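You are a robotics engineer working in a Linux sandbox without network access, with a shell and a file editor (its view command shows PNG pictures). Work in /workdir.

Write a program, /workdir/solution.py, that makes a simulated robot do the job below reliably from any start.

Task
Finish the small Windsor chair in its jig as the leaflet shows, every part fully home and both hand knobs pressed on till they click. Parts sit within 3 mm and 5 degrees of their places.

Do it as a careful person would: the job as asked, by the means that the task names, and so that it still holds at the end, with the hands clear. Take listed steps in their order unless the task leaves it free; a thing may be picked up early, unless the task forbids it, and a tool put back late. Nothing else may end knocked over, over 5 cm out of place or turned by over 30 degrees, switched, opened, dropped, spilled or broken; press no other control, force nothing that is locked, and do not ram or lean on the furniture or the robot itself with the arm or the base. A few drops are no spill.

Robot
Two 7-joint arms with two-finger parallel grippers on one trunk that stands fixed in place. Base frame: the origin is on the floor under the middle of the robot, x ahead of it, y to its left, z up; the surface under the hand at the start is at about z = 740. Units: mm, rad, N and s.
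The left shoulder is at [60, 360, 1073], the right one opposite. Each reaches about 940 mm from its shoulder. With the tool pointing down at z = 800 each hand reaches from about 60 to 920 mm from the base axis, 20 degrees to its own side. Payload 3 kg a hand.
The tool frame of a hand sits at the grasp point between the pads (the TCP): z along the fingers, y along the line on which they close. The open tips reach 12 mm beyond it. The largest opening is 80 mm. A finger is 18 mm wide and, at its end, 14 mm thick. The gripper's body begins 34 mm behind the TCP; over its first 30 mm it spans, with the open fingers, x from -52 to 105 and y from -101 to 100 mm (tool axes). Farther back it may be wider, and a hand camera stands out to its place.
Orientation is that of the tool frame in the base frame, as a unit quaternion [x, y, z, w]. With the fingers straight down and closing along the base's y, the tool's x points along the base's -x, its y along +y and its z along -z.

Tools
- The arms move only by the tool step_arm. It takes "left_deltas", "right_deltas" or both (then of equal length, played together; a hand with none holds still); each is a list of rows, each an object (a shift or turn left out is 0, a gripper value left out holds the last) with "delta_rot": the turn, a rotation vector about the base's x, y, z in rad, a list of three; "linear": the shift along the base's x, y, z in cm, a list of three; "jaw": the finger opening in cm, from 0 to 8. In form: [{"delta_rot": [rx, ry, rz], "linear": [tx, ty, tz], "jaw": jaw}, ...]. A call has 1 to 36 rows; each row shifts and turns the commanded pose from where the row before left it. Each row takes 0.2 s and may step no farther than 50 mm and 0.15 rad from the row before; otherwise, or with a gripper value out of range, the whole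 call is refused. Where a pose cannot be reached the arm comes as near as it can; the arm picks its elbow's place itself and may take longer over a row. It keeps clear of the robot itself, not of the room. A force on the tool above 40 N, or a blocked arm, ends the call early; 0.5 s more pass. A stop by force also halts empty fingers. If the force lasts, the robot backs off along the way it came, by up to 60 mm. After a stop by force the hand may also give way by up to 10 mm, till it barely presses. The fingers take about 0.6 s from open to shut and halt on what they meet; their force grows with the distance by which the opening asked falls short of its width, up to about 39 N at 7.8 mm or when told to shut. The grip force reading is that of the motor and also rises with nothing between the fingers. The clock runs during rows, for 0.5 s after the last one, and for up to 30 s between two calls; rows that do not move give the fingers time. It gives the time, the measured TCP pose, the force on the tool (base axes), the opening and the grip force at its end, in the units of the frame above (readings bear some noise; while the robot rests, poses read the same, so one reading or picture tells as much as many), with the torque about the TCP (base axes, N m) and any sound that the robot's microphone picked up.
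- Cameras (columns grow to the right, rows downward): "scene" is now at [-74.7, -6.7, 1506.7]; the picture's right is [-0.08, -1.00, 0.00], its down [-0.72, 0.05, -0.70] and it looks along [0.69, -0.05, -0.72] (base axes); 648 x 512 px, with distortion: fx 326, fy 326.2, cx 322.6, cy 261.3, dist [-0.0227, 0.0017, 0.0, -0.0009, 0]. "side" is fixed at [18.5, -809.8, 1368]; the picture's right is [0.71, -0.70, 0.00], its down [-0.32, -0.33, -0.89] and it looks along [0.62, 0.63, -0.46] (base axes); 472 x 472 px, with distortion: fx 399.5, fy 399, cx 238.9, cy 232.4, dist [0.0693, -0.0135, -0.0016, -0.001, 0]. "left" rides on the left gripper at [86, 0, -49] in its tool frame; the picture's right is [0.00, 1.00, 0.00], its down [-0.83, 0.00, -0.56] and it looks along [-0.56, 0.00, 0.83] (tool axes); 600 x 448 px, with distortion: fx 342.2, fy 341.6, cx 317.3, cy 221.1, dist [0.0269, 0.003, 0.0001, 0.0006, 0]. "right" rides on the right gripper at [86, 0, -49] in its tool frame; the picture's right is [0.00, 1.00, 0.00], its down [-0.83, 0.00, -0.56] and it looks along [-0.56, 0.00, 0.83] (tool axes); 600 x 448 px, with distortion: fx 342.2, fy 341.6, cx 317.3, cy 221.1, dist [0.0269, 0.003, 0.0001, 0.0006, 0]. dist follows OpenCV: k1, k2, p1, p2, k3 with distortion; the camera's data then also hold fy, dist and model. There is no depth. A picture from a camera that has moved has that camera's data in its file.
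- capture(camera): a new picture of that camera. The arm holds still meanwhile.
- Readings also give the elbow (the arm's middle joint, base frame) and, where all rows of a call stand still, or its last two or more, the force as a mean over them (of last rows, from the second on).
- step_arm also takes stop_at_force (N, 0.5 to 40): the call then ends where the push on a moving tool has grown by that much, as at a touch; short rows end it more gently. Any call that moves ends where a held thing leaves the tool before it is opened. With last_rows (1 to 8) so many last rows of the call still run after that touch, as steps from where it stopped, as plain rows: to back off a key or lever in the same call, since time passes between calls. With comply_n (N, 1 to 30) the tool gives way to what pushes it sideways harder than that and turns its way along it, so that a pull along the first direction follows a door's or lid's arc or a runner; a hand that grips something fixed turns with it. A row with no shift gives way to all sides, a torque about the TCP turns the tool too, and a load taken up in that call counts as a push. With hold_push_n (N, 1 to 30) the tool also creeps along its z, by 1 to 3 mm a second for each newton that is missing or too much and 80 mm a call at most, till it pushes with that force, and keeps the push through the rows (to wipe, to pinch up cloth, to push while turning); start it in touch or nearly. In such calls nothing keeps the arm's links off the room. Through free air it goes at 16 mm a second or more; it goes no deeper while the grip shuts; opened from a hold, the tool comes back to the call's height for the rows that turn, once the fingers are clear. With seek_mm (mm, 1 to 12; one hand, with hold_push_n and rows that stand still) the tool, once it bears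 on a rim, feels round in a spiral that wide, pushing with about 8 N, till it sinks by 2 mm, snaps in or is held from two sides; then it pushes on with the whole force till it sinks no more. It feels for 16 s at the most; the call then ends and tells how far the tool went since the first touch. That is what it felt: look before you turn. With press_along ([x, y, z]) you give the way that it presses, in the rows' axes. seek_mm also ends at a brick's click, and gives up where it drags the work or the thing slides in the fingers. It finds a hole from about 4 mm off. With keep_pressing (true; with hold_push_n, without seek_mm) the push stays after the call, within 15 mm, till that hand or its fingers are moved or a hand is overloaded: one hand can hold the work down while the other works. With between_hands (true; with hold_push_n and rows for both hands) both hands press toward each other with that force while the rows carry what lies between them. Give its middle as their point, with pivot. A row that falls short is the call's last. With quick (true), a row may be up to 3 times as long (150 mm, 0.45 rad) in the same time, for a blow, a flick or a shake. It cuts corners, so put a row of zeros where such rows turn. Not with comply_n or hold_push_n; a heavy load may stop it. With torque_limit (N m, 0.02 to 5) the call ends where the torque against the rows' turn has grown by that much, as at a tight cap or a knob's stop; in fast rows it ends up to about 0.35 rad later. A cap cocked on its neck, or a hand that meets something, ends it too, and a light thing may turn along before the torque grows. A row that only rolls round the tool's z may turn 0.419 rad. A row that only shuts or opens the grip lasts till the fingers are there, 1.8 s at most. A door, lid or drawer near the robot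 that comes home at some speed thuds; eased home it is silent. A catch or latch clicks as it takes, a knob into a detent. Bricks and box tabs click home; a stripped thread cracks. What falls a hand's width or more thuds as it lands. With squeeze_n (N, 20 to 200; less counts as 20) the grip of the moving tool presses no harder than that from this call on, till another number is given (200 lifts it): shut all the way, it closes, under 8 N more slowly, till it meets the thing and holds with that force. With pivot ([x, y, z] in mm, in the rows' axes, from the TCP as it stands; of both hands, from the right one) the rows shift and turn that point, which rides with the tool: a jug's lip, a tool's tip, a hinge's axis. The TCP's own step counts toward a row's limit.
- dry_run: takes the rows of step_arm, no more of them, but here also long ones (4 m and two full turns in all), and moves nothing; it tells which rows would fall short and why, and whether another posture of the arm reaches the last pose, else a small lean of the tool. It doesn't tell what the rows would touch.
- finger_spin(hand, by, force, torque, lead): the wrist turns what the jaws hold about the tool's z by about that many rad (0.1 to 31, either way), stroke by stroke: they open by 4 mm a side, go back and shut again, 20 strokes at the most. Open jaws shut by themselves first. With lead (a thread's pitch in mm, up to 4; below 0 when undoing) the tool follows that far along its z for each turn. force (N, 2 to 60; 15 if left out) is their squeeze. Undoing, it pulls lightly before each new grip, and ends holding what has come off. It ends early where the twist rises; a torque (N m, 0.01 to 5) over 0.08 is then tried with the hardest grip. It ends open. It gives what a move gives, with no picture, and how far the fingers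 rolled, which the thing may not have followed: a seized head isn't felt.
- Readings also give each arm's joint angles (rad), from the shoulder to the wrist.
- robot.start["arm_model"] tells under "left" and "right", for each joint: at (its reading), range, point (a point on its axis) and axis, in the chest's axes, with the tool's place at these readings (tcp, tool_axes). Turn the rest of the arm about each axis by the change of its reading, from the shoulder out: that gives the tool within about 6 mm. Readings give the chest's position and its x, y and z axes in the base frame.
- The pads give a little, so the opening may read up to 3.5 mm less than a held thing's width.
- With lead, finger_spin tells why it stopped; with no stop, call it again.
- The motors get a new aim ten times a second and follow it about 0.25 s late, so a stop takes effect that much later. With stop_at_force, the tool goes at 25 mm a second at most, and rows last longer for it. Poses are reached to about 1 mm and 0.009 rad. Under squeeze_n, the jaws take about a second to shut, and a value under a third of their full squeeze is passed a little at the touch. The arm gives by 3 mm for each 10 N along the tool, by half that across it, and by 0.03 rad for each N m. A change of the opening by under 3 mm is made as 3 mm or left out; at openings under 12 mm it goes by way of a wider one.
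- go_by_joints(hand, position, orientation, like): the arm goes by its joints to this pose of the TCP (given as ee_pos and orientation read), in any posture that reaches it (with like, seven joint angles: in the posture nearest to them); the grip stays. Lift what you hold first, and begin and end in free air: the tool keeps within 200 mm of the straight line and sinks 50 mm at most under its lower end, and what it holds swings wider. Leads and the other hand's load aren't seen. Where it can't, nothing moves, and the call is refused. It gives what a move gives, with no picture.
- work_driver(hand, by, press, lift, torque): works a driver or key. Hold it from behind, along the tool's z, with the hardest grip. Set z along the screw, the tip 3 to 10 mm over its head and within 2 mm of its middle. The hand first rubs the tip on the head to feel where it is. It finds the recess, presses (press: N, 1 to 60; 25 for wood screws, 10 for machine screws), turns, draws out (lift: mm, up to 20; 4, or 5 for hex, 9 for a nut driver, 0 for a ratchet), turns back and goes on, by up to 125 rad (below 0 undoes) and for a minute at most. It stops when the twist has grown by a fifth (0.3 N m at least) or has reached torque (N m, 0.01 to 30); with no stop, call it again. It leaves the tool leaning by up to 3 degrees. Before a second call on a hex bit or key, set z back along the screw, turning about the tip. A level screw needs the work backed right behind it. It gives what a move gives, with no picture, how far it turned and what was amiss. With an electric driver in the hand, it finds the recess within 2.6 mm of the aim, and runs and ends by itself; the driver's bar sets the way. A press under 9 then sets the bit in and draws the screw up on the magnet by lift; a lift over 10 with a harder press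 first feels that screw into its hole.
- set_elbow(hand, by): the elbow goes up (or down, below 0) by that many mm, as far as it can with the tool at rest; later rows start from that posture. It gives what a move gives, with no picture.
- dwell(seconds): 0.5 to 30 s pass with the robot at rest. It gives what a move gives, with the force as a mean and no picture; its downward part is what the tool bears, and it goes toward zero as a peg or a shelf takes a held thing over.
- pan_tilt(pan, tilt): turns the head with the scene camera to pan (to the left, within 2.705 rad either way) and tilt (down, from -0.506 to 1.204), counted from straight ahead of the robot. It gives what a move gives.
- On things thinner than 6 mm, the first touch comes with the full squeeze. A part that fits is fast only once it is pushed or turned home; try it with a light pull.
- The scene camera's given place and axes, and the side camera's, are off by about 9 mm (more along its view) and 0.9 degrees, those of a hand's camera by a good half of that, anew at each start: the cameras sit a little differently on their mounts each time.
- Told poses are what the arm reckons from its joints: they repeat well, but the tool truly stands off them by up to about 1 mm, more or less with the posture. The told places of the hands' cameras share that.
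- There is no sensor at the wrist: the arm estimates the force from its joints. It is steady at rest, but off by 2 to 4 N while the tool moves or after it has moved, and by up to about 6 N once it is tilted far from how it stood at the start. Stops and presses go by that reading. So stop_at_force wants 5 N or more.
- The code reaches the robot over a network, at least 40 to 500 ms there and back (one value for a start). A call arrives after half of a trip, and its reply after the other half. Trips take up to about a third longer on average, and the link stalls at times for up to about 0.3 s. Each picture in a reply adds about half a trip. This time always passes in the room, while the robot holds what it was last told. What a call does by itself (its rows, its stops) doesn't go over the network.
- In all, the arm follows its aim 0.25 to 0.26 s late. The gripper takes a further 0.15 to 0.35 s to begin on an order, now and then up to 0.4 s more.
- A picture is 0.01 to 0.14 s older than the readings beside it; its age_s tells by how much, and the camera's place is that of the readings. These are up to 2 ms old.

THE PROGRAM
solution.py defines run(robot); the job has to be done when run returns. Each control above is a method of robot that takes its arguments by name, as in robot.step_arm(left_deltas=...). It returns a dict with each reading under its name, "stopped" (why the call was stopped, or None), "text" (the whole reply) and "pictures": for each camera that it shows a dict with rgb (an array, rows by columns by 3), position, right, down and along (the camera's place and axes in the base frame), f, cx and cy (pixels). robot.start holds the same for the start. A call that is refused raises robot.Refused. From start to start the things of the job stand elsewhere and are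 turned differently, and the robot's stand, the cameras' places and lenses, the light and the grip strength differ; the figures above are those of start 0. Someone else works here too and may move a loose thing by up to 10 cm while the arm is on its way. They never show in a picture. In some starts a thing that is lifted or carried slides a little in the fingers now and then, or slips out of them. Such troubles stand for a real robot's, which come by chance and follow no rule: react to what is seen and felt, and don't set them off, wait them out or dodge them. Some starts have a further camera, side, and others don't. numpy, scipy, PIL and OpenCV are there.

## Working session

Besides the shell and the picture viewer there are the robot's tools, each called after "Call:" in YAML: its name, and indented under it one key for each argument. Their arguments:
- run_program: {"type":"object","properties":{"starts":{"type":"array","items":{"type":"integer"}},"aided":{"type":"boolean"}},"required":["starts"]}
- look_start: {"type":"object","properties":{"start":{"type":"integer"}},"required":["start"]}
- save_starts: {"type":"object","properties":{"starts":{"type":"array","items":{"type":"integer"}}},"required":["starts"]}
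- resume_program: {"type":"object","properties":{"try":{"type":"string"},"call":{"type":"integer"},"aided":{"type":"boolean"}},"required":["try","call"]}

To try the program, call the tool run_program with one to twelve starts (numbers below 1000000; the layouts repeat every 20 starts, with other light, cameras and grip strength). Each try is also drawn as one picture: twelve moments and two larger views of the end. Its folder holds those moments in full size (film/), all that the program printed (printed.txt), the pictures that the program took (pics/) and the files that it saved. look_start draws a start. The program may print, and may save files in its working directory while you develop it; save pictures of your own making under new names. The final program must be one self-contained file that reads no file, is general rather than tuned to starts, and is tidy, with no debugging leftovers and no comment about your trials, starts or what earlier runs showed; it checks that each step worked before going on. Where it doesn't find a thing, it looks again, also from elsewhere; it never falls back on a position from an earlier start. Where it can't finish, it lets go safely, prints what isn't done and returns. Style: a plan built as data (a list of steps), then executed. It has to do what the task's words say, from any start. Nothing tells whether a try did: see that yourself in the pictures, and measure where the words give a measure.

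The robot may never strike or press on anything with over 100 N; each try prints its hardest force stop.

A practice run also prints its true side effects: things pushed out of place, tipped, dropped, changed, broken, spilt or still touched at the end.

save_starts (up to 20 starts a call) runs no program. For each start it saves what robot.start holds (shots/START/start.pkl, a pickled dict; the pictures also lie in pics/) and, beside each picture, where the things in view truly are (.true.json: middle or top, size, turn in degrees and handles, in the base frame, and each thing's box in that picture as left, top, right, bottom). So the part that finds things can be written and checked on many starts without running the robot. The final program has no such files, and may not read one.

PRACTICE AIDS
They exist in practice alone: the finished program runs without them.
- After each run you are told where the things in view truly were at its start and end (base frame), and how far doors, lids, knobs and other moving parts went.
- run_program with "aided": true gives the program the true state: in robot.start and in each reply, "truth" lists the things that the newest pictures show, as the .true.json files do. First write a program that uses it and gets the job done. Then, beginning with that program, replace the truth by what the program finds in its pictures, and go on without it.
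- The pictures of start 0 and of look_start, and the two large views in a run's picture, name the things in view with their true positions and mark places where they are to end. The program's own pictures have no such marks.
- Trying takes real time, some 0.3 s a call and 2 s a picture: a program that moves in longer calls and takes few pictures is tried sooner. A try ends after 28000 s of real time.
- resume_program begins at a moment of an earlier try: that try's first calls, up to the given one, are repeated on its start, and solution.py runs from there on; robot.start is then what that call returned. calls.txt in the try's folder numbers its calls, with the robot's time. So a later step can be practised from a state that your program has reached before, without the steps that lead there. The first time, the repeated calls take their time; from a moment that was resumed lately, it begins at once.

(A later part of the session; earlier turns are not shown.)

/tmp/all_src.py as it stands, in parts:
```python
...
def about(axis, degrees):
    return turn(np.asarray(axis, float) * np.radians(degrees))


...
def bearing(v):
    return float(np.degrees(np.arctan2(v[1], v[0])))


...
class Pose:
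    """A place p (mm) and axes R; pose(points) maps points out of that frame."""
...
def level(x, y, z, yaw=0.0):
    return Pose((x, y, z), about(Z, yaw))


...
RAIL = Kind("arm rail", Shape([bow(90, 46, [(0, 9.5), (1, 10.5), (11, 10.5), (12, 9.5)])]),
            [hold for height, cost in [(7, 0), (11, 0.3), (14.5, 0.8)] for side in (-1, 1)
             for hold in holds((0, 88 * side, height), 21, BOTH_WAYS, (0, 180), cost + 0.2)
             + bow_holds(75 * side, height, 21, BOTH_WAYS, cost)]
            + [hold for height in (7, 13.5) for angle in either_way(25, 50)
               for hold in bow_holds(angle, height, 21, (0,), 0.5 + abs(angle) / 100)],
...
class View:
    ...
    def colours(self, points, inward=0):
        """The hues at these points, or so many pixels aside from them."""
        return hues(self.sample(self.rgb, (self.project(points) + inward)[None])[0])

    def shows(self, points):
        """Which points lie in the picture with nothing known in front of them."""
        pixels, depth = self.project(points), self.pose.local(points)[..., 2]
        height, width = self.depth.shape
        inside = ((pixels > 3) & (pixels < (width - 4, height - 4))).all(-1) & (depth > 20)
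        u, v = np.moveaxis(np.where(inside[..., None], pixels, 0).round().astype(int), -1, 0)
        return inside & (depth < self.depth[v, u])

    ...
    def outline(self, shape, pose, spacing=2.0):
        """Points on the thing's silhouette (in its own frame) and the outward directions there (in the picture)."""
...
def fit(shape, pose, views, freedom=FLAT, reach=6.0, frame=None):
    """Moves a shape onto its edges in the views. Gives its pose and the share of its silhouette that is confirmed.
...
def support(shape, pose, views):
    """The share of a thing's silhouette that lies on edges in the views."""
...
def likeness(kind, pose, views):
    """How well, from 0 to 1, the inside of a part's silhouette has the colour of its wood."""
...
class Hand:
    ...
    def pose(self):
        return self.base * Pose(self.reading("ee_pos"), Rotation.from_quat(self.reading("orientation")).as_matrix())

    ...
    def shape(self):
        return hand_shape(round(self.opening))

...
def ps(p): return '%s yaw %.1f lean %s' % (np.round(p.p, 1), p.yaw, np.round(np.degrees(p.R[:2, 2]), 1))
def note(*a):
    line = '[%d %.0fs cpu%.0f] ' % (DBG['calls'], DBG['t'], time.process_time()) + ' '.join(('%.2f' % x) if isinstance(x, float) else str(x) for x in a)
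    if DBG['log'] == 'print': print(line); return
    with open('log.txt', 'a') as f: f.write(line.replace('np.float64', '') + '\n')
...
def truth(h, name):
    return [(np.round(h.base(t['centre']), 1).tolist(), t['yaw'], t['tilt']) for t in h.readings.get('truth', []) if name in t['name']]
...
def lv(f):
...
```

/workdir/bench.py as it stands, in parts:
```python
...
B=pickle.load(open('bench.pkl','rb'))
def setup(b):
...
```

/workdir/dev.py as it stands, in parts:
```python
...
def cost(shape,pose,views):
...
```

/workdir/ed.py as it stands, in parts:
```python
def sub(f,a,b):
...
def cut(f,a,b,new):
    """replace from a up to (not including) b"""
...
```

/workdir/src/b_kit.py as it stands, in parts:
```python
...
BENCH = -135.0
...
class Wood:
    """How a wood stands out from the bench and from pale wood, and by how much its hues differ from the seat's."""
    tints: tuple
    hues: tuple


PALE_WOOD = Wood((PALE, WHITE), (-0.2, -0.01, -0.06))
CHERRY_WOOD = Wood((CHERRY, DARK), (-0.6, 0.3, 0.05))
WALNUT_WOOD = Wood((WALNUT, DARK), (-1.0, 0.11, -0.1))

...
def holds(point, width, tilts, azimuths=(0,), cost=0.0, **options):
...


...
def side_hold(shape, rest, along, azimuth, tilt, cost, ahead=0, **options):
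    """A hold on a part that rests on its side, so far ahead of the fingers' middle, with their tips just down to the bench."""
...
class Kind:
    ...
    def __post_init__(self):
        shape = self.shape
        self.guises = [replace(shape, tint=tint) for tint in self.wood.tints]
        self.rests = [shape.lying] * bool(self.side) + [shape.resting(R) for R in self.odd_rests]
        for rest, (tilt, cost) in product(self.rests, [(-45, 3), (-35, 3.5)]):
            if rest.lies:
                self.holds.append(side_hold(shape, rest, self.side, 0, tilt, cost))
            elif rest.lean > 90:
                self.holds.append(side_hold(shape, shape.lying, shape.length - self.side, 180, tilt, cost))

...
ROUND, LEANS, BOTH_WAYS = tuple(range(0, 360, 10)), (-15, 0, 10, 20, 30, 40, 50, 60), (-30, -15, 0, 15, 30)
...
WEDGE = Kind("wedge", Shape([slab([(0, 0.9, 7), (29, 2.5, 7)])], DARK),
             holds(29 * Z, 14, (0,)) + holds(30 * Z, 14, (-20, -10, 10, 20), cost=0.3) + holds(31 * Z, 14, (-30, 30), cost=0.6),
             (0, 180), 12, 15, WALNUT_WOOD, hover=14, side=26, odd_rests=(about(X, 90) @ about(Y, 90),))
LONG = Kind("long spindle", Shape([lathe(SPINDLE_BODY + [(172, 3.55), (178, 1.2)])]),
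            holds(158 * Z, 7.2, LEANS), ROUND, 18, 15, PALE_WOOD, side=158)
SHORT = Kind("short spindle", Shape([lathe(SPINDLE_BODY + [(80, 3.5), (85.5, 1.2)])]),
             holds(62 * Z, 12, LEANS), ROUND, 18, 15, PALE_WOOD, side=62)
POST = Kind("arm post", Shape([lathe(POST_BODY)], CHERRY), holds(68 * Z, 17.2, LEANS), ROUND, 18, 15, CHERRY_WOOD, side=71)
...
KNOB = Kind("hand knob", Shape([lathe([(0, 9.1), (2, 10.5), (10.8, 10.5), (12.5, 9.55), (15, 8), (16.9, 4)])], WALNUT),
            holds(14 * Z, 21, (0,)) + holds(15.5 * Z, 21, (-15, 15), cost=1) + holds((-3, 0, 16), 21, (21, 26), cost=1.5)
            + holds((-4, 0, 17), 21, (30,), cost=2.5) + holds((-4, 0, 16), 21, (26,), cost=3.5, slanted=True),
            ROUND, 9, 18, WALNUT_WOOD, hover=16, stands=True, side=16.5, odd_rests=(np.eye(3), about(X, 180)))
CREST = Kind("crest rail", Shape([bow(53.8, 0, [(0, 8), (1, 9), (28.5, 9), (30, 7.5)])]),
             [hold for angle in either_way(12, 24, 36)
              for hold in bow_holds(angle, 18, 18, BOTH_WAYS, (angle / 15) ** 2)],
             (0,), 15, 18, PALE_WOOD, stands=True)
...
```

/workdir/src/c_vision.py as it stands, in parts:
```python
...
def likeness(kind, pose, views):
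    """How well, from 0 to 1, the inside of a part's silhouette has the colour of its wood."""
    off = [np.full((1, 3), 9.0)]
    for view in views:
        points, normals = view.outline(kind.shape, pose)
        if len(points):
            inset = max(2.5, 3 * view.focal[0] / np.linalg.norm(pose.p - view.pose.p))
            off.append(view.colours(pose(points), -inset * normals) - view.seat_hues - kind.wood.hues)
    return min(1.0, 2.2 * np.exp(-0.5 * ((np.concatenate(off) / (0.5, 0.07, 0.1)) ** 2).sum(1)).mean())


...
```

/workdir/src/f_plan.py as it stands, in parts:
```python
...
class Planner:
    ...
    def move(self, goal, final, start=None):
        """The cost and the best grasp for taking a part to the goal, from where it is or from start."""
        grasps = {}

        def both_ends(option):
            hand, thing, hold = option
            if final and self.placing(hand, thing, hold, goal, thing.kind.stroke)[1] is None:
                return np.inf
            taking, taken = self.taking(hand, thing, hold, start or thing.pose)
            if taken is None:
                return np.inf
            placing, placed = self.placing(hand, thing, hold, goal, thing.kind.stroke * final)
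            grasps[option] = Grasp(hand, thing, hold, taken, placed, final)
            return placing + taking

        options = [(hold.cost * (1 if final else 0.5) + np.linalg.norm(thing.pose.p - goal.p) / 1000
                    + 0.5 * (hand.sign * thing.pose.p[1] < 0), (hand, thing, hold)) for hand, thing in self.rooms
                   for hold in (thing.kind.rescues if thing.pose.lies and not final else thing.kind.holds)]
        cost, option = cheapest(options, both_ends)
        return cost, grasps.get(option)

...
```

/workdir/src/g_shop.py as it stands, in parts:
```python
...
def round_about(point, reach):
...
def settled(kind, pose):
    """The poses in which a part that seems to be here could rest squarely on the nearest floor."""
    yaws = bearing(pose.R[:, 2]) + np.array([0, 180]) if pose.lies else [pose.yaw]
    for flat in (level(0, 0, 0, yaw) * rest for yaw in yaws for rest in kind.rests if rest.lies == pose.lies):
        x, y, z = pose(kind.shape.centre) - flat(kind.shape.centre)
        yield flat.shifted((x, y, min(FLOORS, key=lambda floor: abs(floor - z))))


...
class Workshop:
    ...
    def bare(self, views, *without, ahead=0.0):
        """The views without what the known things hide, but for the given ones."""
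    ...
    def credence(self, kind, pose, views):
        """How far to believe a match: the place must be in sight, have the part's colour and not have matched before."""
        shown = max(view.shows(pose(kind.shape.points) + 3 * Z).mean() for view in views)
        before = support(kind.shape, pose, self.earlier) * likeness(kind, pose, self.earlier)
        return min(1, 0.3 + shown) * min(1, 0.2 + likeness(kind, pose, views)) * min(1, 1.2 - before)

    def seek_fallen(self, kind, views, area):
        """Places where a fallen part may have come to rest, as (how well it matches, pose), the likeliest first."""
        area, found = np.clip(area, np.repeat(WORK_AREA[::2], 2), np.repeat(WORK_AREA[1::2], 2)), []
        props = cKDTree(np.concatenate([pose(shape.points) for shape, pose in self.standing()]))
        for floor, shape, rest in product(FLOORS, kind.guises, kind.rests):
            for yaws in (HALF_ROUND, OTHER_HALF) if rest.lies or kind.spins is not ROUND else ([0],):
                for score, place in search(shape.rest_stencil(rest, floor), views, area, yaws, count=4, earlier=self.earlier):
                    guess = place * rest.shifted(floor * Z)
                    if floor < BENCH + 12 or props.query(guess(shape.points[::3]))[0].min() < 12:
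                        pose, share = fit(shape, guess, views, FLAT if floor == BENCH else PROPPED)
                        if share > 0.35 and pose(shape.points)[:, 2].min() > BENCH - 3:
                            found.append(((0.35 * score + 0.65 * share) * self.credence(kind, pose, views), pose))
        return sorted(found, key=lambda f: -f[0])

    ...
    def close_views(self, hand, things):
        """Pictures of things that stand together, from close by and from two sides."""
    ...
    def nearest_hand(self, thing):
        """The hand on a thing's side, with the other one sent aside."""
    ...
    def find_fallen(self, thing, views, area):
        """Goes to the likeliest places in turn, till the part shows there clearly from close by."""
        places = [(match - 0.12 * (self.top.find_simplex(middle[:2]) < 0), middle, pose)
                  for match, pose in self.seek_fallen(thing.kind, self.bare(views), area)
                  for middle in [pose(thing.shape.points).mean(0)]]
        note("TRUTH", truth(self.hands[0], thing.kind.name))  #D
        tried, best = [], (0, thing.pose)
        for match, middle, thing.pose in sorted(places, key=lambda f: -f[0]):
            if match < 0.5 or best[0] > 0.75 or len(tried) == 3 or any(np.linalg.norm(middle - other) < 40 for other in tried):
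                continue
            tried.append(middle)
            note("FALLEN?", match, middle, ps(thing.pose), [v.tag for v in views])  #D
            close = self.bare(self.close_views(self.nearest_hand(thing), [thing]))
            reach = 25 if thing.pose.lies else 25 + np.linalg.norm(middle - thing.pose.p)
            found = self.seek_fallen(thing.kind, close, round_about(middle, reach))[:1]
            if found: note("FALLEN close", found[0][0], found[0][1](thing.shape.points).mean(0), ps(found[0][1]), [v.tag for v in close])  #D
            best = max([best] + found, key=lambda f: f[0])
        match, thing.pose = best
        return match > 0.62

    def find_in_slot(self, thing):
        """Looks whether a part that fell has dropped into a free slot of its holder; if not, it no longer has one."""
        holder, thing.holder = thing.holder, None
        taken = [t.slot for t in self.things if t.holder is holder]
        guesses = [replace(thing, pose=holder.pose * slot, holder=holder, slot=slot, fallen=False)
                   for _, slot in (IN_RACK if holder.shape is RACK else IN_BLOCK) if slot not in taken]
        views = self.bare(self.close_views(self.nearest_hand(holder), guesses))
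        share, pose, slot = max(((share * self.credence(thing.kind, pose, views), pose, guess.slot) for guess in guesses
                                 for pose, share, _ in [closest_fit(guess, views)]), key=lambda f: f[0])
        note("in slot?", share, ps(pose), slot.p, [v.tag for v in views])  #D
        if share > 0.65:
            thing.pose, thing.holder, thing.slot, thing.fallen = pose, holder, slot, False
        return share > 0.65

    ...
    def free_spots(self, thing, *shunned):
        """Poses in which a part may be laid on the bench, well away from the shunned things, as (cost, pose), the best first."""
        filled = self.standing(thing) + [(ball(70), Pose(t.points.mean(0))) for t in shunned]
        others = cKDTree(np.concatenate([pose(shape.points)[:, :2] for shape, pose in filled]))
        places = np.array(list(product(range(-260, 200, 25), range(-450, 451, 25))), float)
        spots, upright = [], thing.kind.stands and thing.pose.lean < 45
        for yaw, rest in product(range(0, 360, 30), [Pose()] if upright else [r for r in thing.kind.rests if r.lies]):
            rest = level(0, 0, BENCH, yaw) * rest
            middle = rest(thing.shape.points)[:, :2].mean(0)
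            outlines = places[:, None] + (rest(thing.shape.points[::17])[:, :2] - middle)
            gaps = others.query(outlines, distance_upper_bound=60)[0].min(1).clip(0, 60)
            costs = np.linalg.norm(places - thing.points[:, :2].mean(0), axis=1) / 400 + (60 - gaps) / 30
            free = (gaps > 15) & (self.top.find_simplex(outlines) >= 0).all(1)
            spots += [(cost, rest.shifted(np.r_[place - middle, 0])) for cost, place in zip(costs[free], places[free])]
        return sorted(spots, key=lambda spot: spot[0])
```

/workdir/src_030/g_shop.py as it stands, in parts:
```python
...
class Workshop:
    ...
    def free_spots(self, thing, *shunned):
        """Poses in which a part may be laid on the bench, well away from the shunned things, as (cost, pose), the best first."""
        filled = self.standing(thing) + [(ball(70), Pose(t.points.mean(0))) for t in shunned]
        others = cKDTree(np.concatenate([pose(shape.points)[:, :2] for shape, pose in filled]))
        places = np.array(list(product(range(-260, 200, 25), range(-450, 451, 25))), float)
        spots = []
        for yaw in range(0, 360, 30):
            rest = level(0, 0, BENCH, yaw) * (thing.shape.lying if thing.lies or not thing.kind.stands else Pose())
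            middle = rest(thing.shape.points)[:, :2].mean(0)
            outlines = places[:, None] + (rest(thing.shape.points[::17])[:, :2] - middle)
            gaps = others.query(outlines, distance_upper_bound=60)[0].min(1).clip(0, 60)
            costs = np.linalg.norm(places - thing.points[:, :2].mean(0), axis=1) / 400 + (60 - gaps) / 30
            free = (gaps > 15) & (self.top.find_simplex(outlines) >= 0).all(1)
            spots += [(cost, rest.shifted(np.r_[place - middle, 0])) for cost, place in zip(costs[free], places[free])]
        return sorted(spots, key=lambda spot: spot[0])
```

View /workdir/v/a.png

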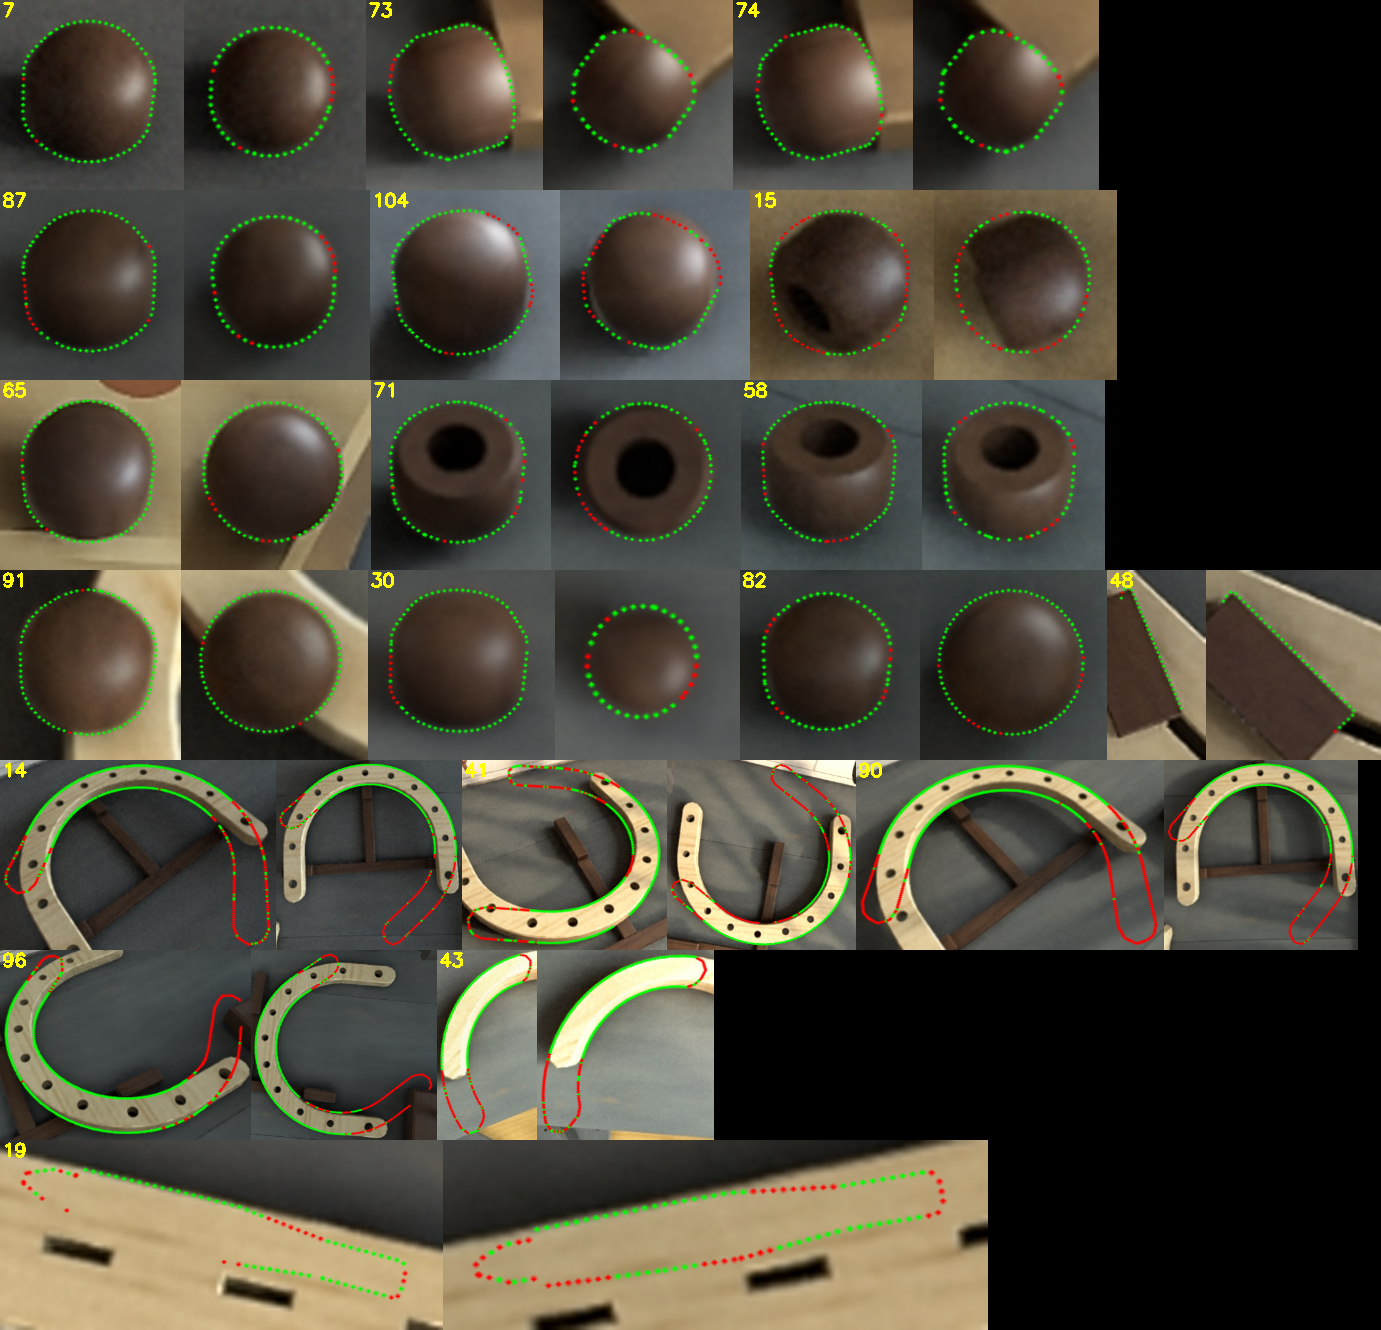

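```bash
cd /workdir && cat > t.py <<'E'
from ed import *
cut('g_shop.py','''        shown = max(view.shows''','''    def seek_fallen(''','''        shown, shown_before = (max((view.shows(pose(kind.shape.points) + 3 * Z).mean() for view in some), default=0)
                               for some in (views, self.earlier))
        before = shown_before * support(kind.shape, pose, self.earlier) * likeness(kind, pose, self.earlier)
        return min(1, 0.3 + shown) * min(1, 0.2 + likeness(kind, pose, views)) * min(1, 1.2 - before)

''')
E
python t.py; cat > t.py <<'E'
from bench import *
def one(k):
    b=B[k]; sh,t,_=setup(b); at,ps_=b['close'][0]; V=sh.bare([lv(b['d']+'/p%03d.pkl'%p) for p in ps_]); K=t.kind
    G=sh.seek_fallen(K,V,round_about(at,25 if K.side else 70)); m,p=G[0]
    if K is RAIL: return '%d %.2f %s %s'%(k,m,np.round(p(K.shape.centre)),b['truth'][0])
    c=p(K.shape.centre); out=[]
    for lean in (70,90,105,120,135,150):
        best=(0,)
        for yaw in range(0,360,30):
            R=about(Z,yaw)@about(Y,lean); q,s=fit(K.guises[0],Pose(c-R@K.shape.centre,R),V,(5,5,3,.1,.1,.3),4)
            e=cost(K.shape,q,V); best=max(best,(1-e,round(q.lean),round(bearing(q.R[:,2]))))
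        out.append('%.2f/%d/%d'%best)
    H=np.concatenate([v.colours(p(P),-5*n)-v.seat_hues for v in V for P,n in [v.outline(K.shape,p)]])
    return '%d %s hues %s %s'%(k,' '.join(out),np.median(H,0),H.std(0))
if __name__=='__main__':
    with Pool(2) as p: print('\n'.join(p.map(one,[15,104,73,7,87,71,14,41,90,96],1)))
E
OMP_NUM_THREADS=1 python t.py
```

```text
15 0.62/71/131 0.82/89/-57 0.64/102/-53 0.58/118/-33 0.50/131/-28 0.53/150/59 hues [-0.99  0.15 -0.04] [0.44 0.09 0.12]
104 0.65/71/176 0.57/84/173 0.64/106/-10 0.63/120/-10 0.58/132/-6 0.61/158/-178 hues [-1.3   0.1  -0.13] [0.65 0.09 0.09]
73 0.63/71/108 0.81/92/103 0.76/99/108 0.63/117/-67 0.56/133/-28 0.59/153/-91 hues [-1.49  0.16 -0.09] [0.69 0.11 0.11]
7 0.68/72/173 0.63/93/-7 0.68/107/-6 0.64/119/-8 0.59/133/-60 0.62/152/-61 hues [-1.49  0.15 -0.13] [0.75 0.12 0.12]
87 0.61/72/-180 0.61/87/175 0.62/104/8 0.60/119/0 0.52/139/-83 0.59/153/-64 hues [-1.47  0.16 -0.1 ] [0.6 0.1 0.1]
71 0.58/69/155 0.58/85/-148 0.61/107/29 0.61/117/-26 0.56/131/33 0.58/156/-56 hues [-1.16  0.15 -0.1 ] [0.28 0.04 0.04]
14 0.73 [  84. -317. -118.] [82.2, -317.3, -117.2]
41 0.71 [ 101. -266. -129.] [100.6, -266.3, -126.0]
90 0.73 [  83. -316. -118.] [83.1, -315.7, -116.3]
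96 0.64 [  67. -358. -129.] [68.7, -358.7, -126.3]
```

```bash
cd /workdir && cat > t.py <<'E'
from ed import *
cut('g_shop.py','''    yaws = bearing(pose.R[:, 2])''','''        x, y, z = pose(kind''','''    ahead = bearing(pose.R[:, 2]) if pose.lies else pose.yaw
    rests = [rest for rest in kind.rests if rest.lies == pose.lies or kind is KNOB]
    for flat in (level(0, 0, 0, ahead + yaw) * rest for rest in rests
                 for yaw in (range(0, 360, 45 if kind is KNOB else 180) if rest.lies else [0])):
''')
sub('b_kit.py','''    hues: tuple

''','''    hues: tuple
    spread: tuple = (0.5, 0.07, 0.1)

''')
sub('b_kit.py','(-1.0, 0.11, -0.1))','(-1.1, 0.13, -0.1), (0.65, 0.085, 0.11))')
sub('c_vision.py','/ (0.5, 0.07, 0.1))','/ kind.wood.spread)')
cut('g_shop.py','''        """Goes to the likeliest places in turn''','''    def find_in_slot''','''        """Goes to the likeliest places in turn, till the part shows there from close by; the wider the search, the less clearly."""
        places = [(match - 0.12 * (self.top.find_simplex(middle[:2]) < 0), middle, pose)
                  for match, pose in self.seek_fallen(thing.kind, self.bare(views), area)
                  for middle in [pose(thing.shape.centre)]]
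        note("TRUTH", truth(self.hands[0], thing.kind.name))  #D
        tried, best = [], (0, thing.pose)
        for match, middle, thing.pose in sorted(places, key=lambda f: -f[0]):
            if match < 0.4 or best[0] > 0.72 or len(tried) == 3 or any(np.linalg.norm(middle - other) < 40 for other in tried):
                continue
            tried.append(middle)
            note("FALLEN?", match, middle, ps(thing.pose), [v.tag for v in views])  #D
            close = self.bare(self.close_views(self.nearest_hand(thing), [thing]))
            anchor = middle if thing.kind.side else thing.pose.p
            found = self.seek_fallen(thing.kind, close, round_about(anchor, 25 + thing.shape.length / 6 + 50 * (not thing.kind.side)))[:1]
            if found: note("FALLEN close", found[0][0], found[0][1](thing.shape.centre), ps(found[0][1]), [v.tag for v in close])  #D
            best = max([best] + found, key=lambda f: f[0])
        match, thing.pose = best
        return match > np.interp(len(views), (3, 19), (0.6, 0.48))

''')
sub('g_shop.py','''            anchor = middle if thing.kind.side else thing.pose.p
            found = self.seek_fallen(thing.kind, close, round_about(anchor, 25 + thing.shape.length / 6 + 50 * (not thing.kind.side)))[:1]
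''','''            found = self.seek_fallen(thing.kind, close, round_about(middle, 15 + 0.5 * np.ptp(thing.points, axis=0).max()))[:1]
''')
E
python t.py; cat > t.py <<'E'
from dev import *
for k in (WEDGE,LONG,SHORT,POST,RAIL,KNOB,CREST): print(k.name,k.shape.centre,np.ptp(k.shape.points,axis=0),[ps(r) for r in k.rests],len(k.holds),k.side and len(k.rescues),[round(h.width,1) for h in k.holds[-4:]])
E
python t.py
```

```text
wedge [ 0.   0.  14.5] [ 5. 14. 29.] ['[-14.5  -0.    0.9] yaw 0.0 lean [57.2  0. ]', '[-14.5   0.    7. ] yaw 90.0 lean [57.3 -0. ]'] 11 672 [np.float64(14.0), np.float64(14.0), np.float64(5.0), np.float64(5.0)]
long spindle [ 0.1  0.  89. ] [ 11.99  11.78 178.  ] ['[-89.   -0.    6.8] yaw 180.0 lean [57.3  0. ]', '[-0. -0. -0.] yaw 0.0 lean [0. 0.]'] 10 770 [7.2, 7.2, np.float64(6.1), np.float64(6.1)]
short spindle [ 0.1   0.   42.75] [11.99 11.78 85.5 ] ['[-42.7  -0.    6.6] yaw 180.0 lean [57.3  0. ]', '[-0. -0. -0.] yaw 0.0 lean [0. 0.]'] 10 440 [12, 12, np.float64(11.1), np.float64(11.1)]
arm post [ 0.   0.  47.5] [18.2 18.2 95. ] ['[-47.5  -0.    9.7] yaw 180.0 lean [57.3  0. ]', '[-0. -0. -0.] yaw 0.0 lean [0. 0.]'] 10 440 [17.2, 17.2, np.float64(17.4), np.float64(17.4)]
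arm rail [37.  0.  6.] [155. 197.  12.] ['[-0. -0. -0.] yaw 0.0 lean [0. 0.]'] 140 None [21, 21, 21, 21]
hand knob [0.   0.   8.45] [21.  21.  16.9] ['[-8.4 -0.  10.5] yaw 0.0 lean [57.3  0. ]', '[-0. -0. -0.] yaw 0.0 lean [0. 0.]', '[-0.   0.  16.9] yaw 0.0 lean [ 0. -0.]'] 11 336 [np.float64(21.0), np.float64(21.0), np.float64(21.0), np.float64(21.0)]
crest rail [85.99  0.41 15.  ] [ 53.82 159.    30.  ] ['[-0. -0. -0.] yaw 0.0 lean [0. 0.]'] 70 None [18, 18, 18, 18]
```

```bash
cd /workdir && cat > t.py <<'E'
from ed import *
sub('g_shop.py','15 + 0.5 * np.ptp','25 + 0.5 * np.ptp')
sub('g_shop.py','''        spots, upright = [], thing.kind.stands and thing.pose.lean < 45
        for yaw, rest in product(range(0, 360, 30), [Pose()] if upright else [r for r in thing.kind.rests if r.lies]):
            rest = level(0, 0, BENCH, yaw) * rest
''','''        spots = []
        for rest in (level(0, 0, BENCH, yaw) * rest for rest in thing.kind.rests if rest.lies or thing.kind.stands and rest.lean < 1
                     for yaw in (range(0, 360, 30) if rest.lies or thing.kind.spins is not ROUND else [0])):
''')
sub('f_plan.py','''(thing.kind.rescues if thing.pose.lies and not final else thing.kind.holds)]''','''thing.kind.holds + (thing.kind.rescues if thing.pose.lies and not final else [])]''')
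sub('b_kit.py','''side_hold(shape, rest, self.side, 0, tilt, cost))''','''side_hold(shape, rest, self.side, 0, tilt, cost + 6 * self.stands))''')
E
python t.py; grep -h -B1 "hardest at" runs/030_*/log.txt | grep -v "^--" | awk '/hardest/{match($0,/so far: [0-9]+/); k=substr($0,RSTART,RLENGTH); if(k!=last){print prev; print $0}; last=k} {prev=$0}' | cut -c1-210 | head -24
```

```text
[238 254s cpu34] before grip 0.69 [ 0.37 -1.18  0.06] p238
[241 257s cpu34]   ! left step_arm [ -41.18  429.39 -121.55] F [-0.4  1.1  1.2] open 32.10 ['stops so far: 1, the hardest at 40 N', 'stopped in row 3 (left hand): the force on the tool passed its limit at 40 N 
[1178 1718s cpu267]   ! left step_arm [-59.82 324.35 -78.63] F [ 2.  -1.   1.7] open 21.60 ['stops so far: 1, the hardest at 40 N']
[1179 1721s cpu267]   ! left step_arm [ -60.04  323.65 -122.23] F [0.9 0.3 2.9] open 21.60 ['stops so far: 2, the hardest at 40 N', 'stopped in row 10 (left hand): the force on the tool passed its limit at 40 N
[1295 1935s cpu351]   ! left step_arm [-143.37  147.33  -78.89] F [ 2.2 -0.5  2.1] open 19.80 ['stops so far: 2, the hardest at 40 N']
[1296 1938s cpu351]   ! left step_arm [-144.5   146.83 -119.69] F [ 1.9 -1.   2.2] open 19.80 ['stops so far: 3, the hardest at 40 N', 'stopped in row 9 (left hand): the force on the tool passed its limit at 40
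[1348 1890s cpu549] lifted right [-172.21  193.98  -65.02] F [0.6 0.5 1.5] T [ 0.03 -0.15 -0.11] open 6.50
[1355 1901s cpu549]   ! right step_arm [-140.01 -349.69 -120.56] F [1.1 1.  3.5] open 6.80 ['stops so far: 1, the hardest at 40 N', 'stopped in row 9 (right hand): the force on the tool passed its limit at 40 N
[606 728s cpu117] before grip 0.98 [ 0.36 -0.26 -1.15] p606
[608 729s cpu117]   ! right step_arm [-37.67 390.   -55.67] F [ 0.6  1.3 -0.3] open 20.60 ['stops so far: 2, the hardest at 57 N', 'stopped in row 1 (right hand): the force on the tool passed its limit at 57 N 
[734 912s cpu161] == short spindle 1 of 4 right cost 3.45 tilt 40 [ 0.  0. 62.] az 77 50 
[736 920s cpu162]   ! right step_arm [ 34.08 222.88 174.36] F [-0.9 -0.9 -0.3] open 25.50 ['stops so far: 3, the hardest at 57 N', 'stopped in row 14 (right hand): the force on the tool passed its limit at 40 N
```

```bash
cd /workdir && ls && wc -l src/*.py && cat mk.sh && cat x8.py && cat x6.py
```

```text
ba0.pkl
ba0.py
base.py
bench.pkl
bench.py
chairs.pkl
crop.py
dev.py
drops.py
ed.py
feas.py
feat.py
final.py
final_run.py
hook.py
last.sh
m1.py
m2.py
m3.py
m4.py
m5.py
mk.sh
mkbench.py
mont.py
pics
plan_all.py
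res.sh
runs
seg.sh
shots
solution.py
src
src_017
src_019
src_022
src_024
src_026
src_028
src_030
src_old
start0
stats.py
t.py
t1.py
tab.sh
tr.py
v
vis.py
x1.py
x2.py
x3.py
x4.py
x5.py
x6.py
x7.py
x8.py
xr.py
xs.py
   189 src/a_geom.py
   225 src/b_kit.py
   252 src/c_vision.py
   336 src/d_arm.py
    28 src/e_cal.py
   222 src/f_plan.py
   392 src/g_shop.py
   457 src/h_job.py
    72 src/z_dbg.py
  2173 total
#!/bin/bash
cat /workdir/src/[a-y]_*.py /workdir/src/z_dbg.py $1 > /workdir/solution.py
import traceback
_play=Hand.play; DROP=dict(on=False,rng=None,left=0)
def play(self,rows,**o):
    if self.load and DROP['on'] and not o and len(rows)>2:
        k=DROP['left']; DROP['left']-=len(rows)
        if k<len(rows)-1:
            DROP['on']=False; rows=[dict(r) for r in rows[:k+3]]; rows[k]['jaw']=(self.opening+12)/10
            self.call('step_arm',**{self.side+'_deltas':rows+[{'jaw':0}]}); note('DROPPED',self.load.thing.kind.name,self.pose.p)
            return _play(self,[{}])
    return _play(self,rows,**o)
Hand.play=play
def doom(robot):
    if DROP['rng'] is None: DROP['rng']=np.random.default_rng(int(abs(robot.start['pictures']['scene']['rgb'].astype(int).sum())))
    DROP['on']=True; DROP['left']=int(DROP['rng'].integers(1,15))

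def run(robot):
    shop=DBG['shop']=Joiner(robot)
    shop.survey(); save_state(shop,0); doom(robot); DROP['on']=False; rng=DROP['rng']
    doomed={int(rng.integers(a,b)) for a,b in [(0,4),(4,9),(9,13),(13,15),(15,16),(16,18),(18,19)]}
    for k,step in enumerate(PLAN):
        if not shop.loose(step.kind): continue
        if k in doomed: doom(robot)
        try:
            shop.do(step); save_state(shop,k+1)
            if k in doomed: print('OK','(no drop)'*DROP['on'])
            DROP['on']=False
        except Exception as e:
            print('FAIL',step.name,e); note('TROUBLE',traceback.format_exc()[-500:]); save_state(shop,99)
            DROP['on']=False; shop.withdraw()
            shop.things=[t for t in shop.things if not (t.lost and not t.home)]
            for t in shop.things:
                if t.fallen and not t.home: t.kind=None
            if step.kind is RAIL: break
    shop.withdraw()
import traceback
def run(robot):
    shop=DBG['shop']=Joiner(robot); step=None
    try:
        shop.survey(); save_state(shop,0)
        for k,step in enumerate(PLAN):
            shop.do(step); save_state(shop,k+1)
        print('DONE')
    except Exception as e:
        print('TROUBLE',step and step.name,e); note('TROUBLE',traceback.format_exc()[-900:]); save_state(shop,99)
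    shop.withdraw()
```

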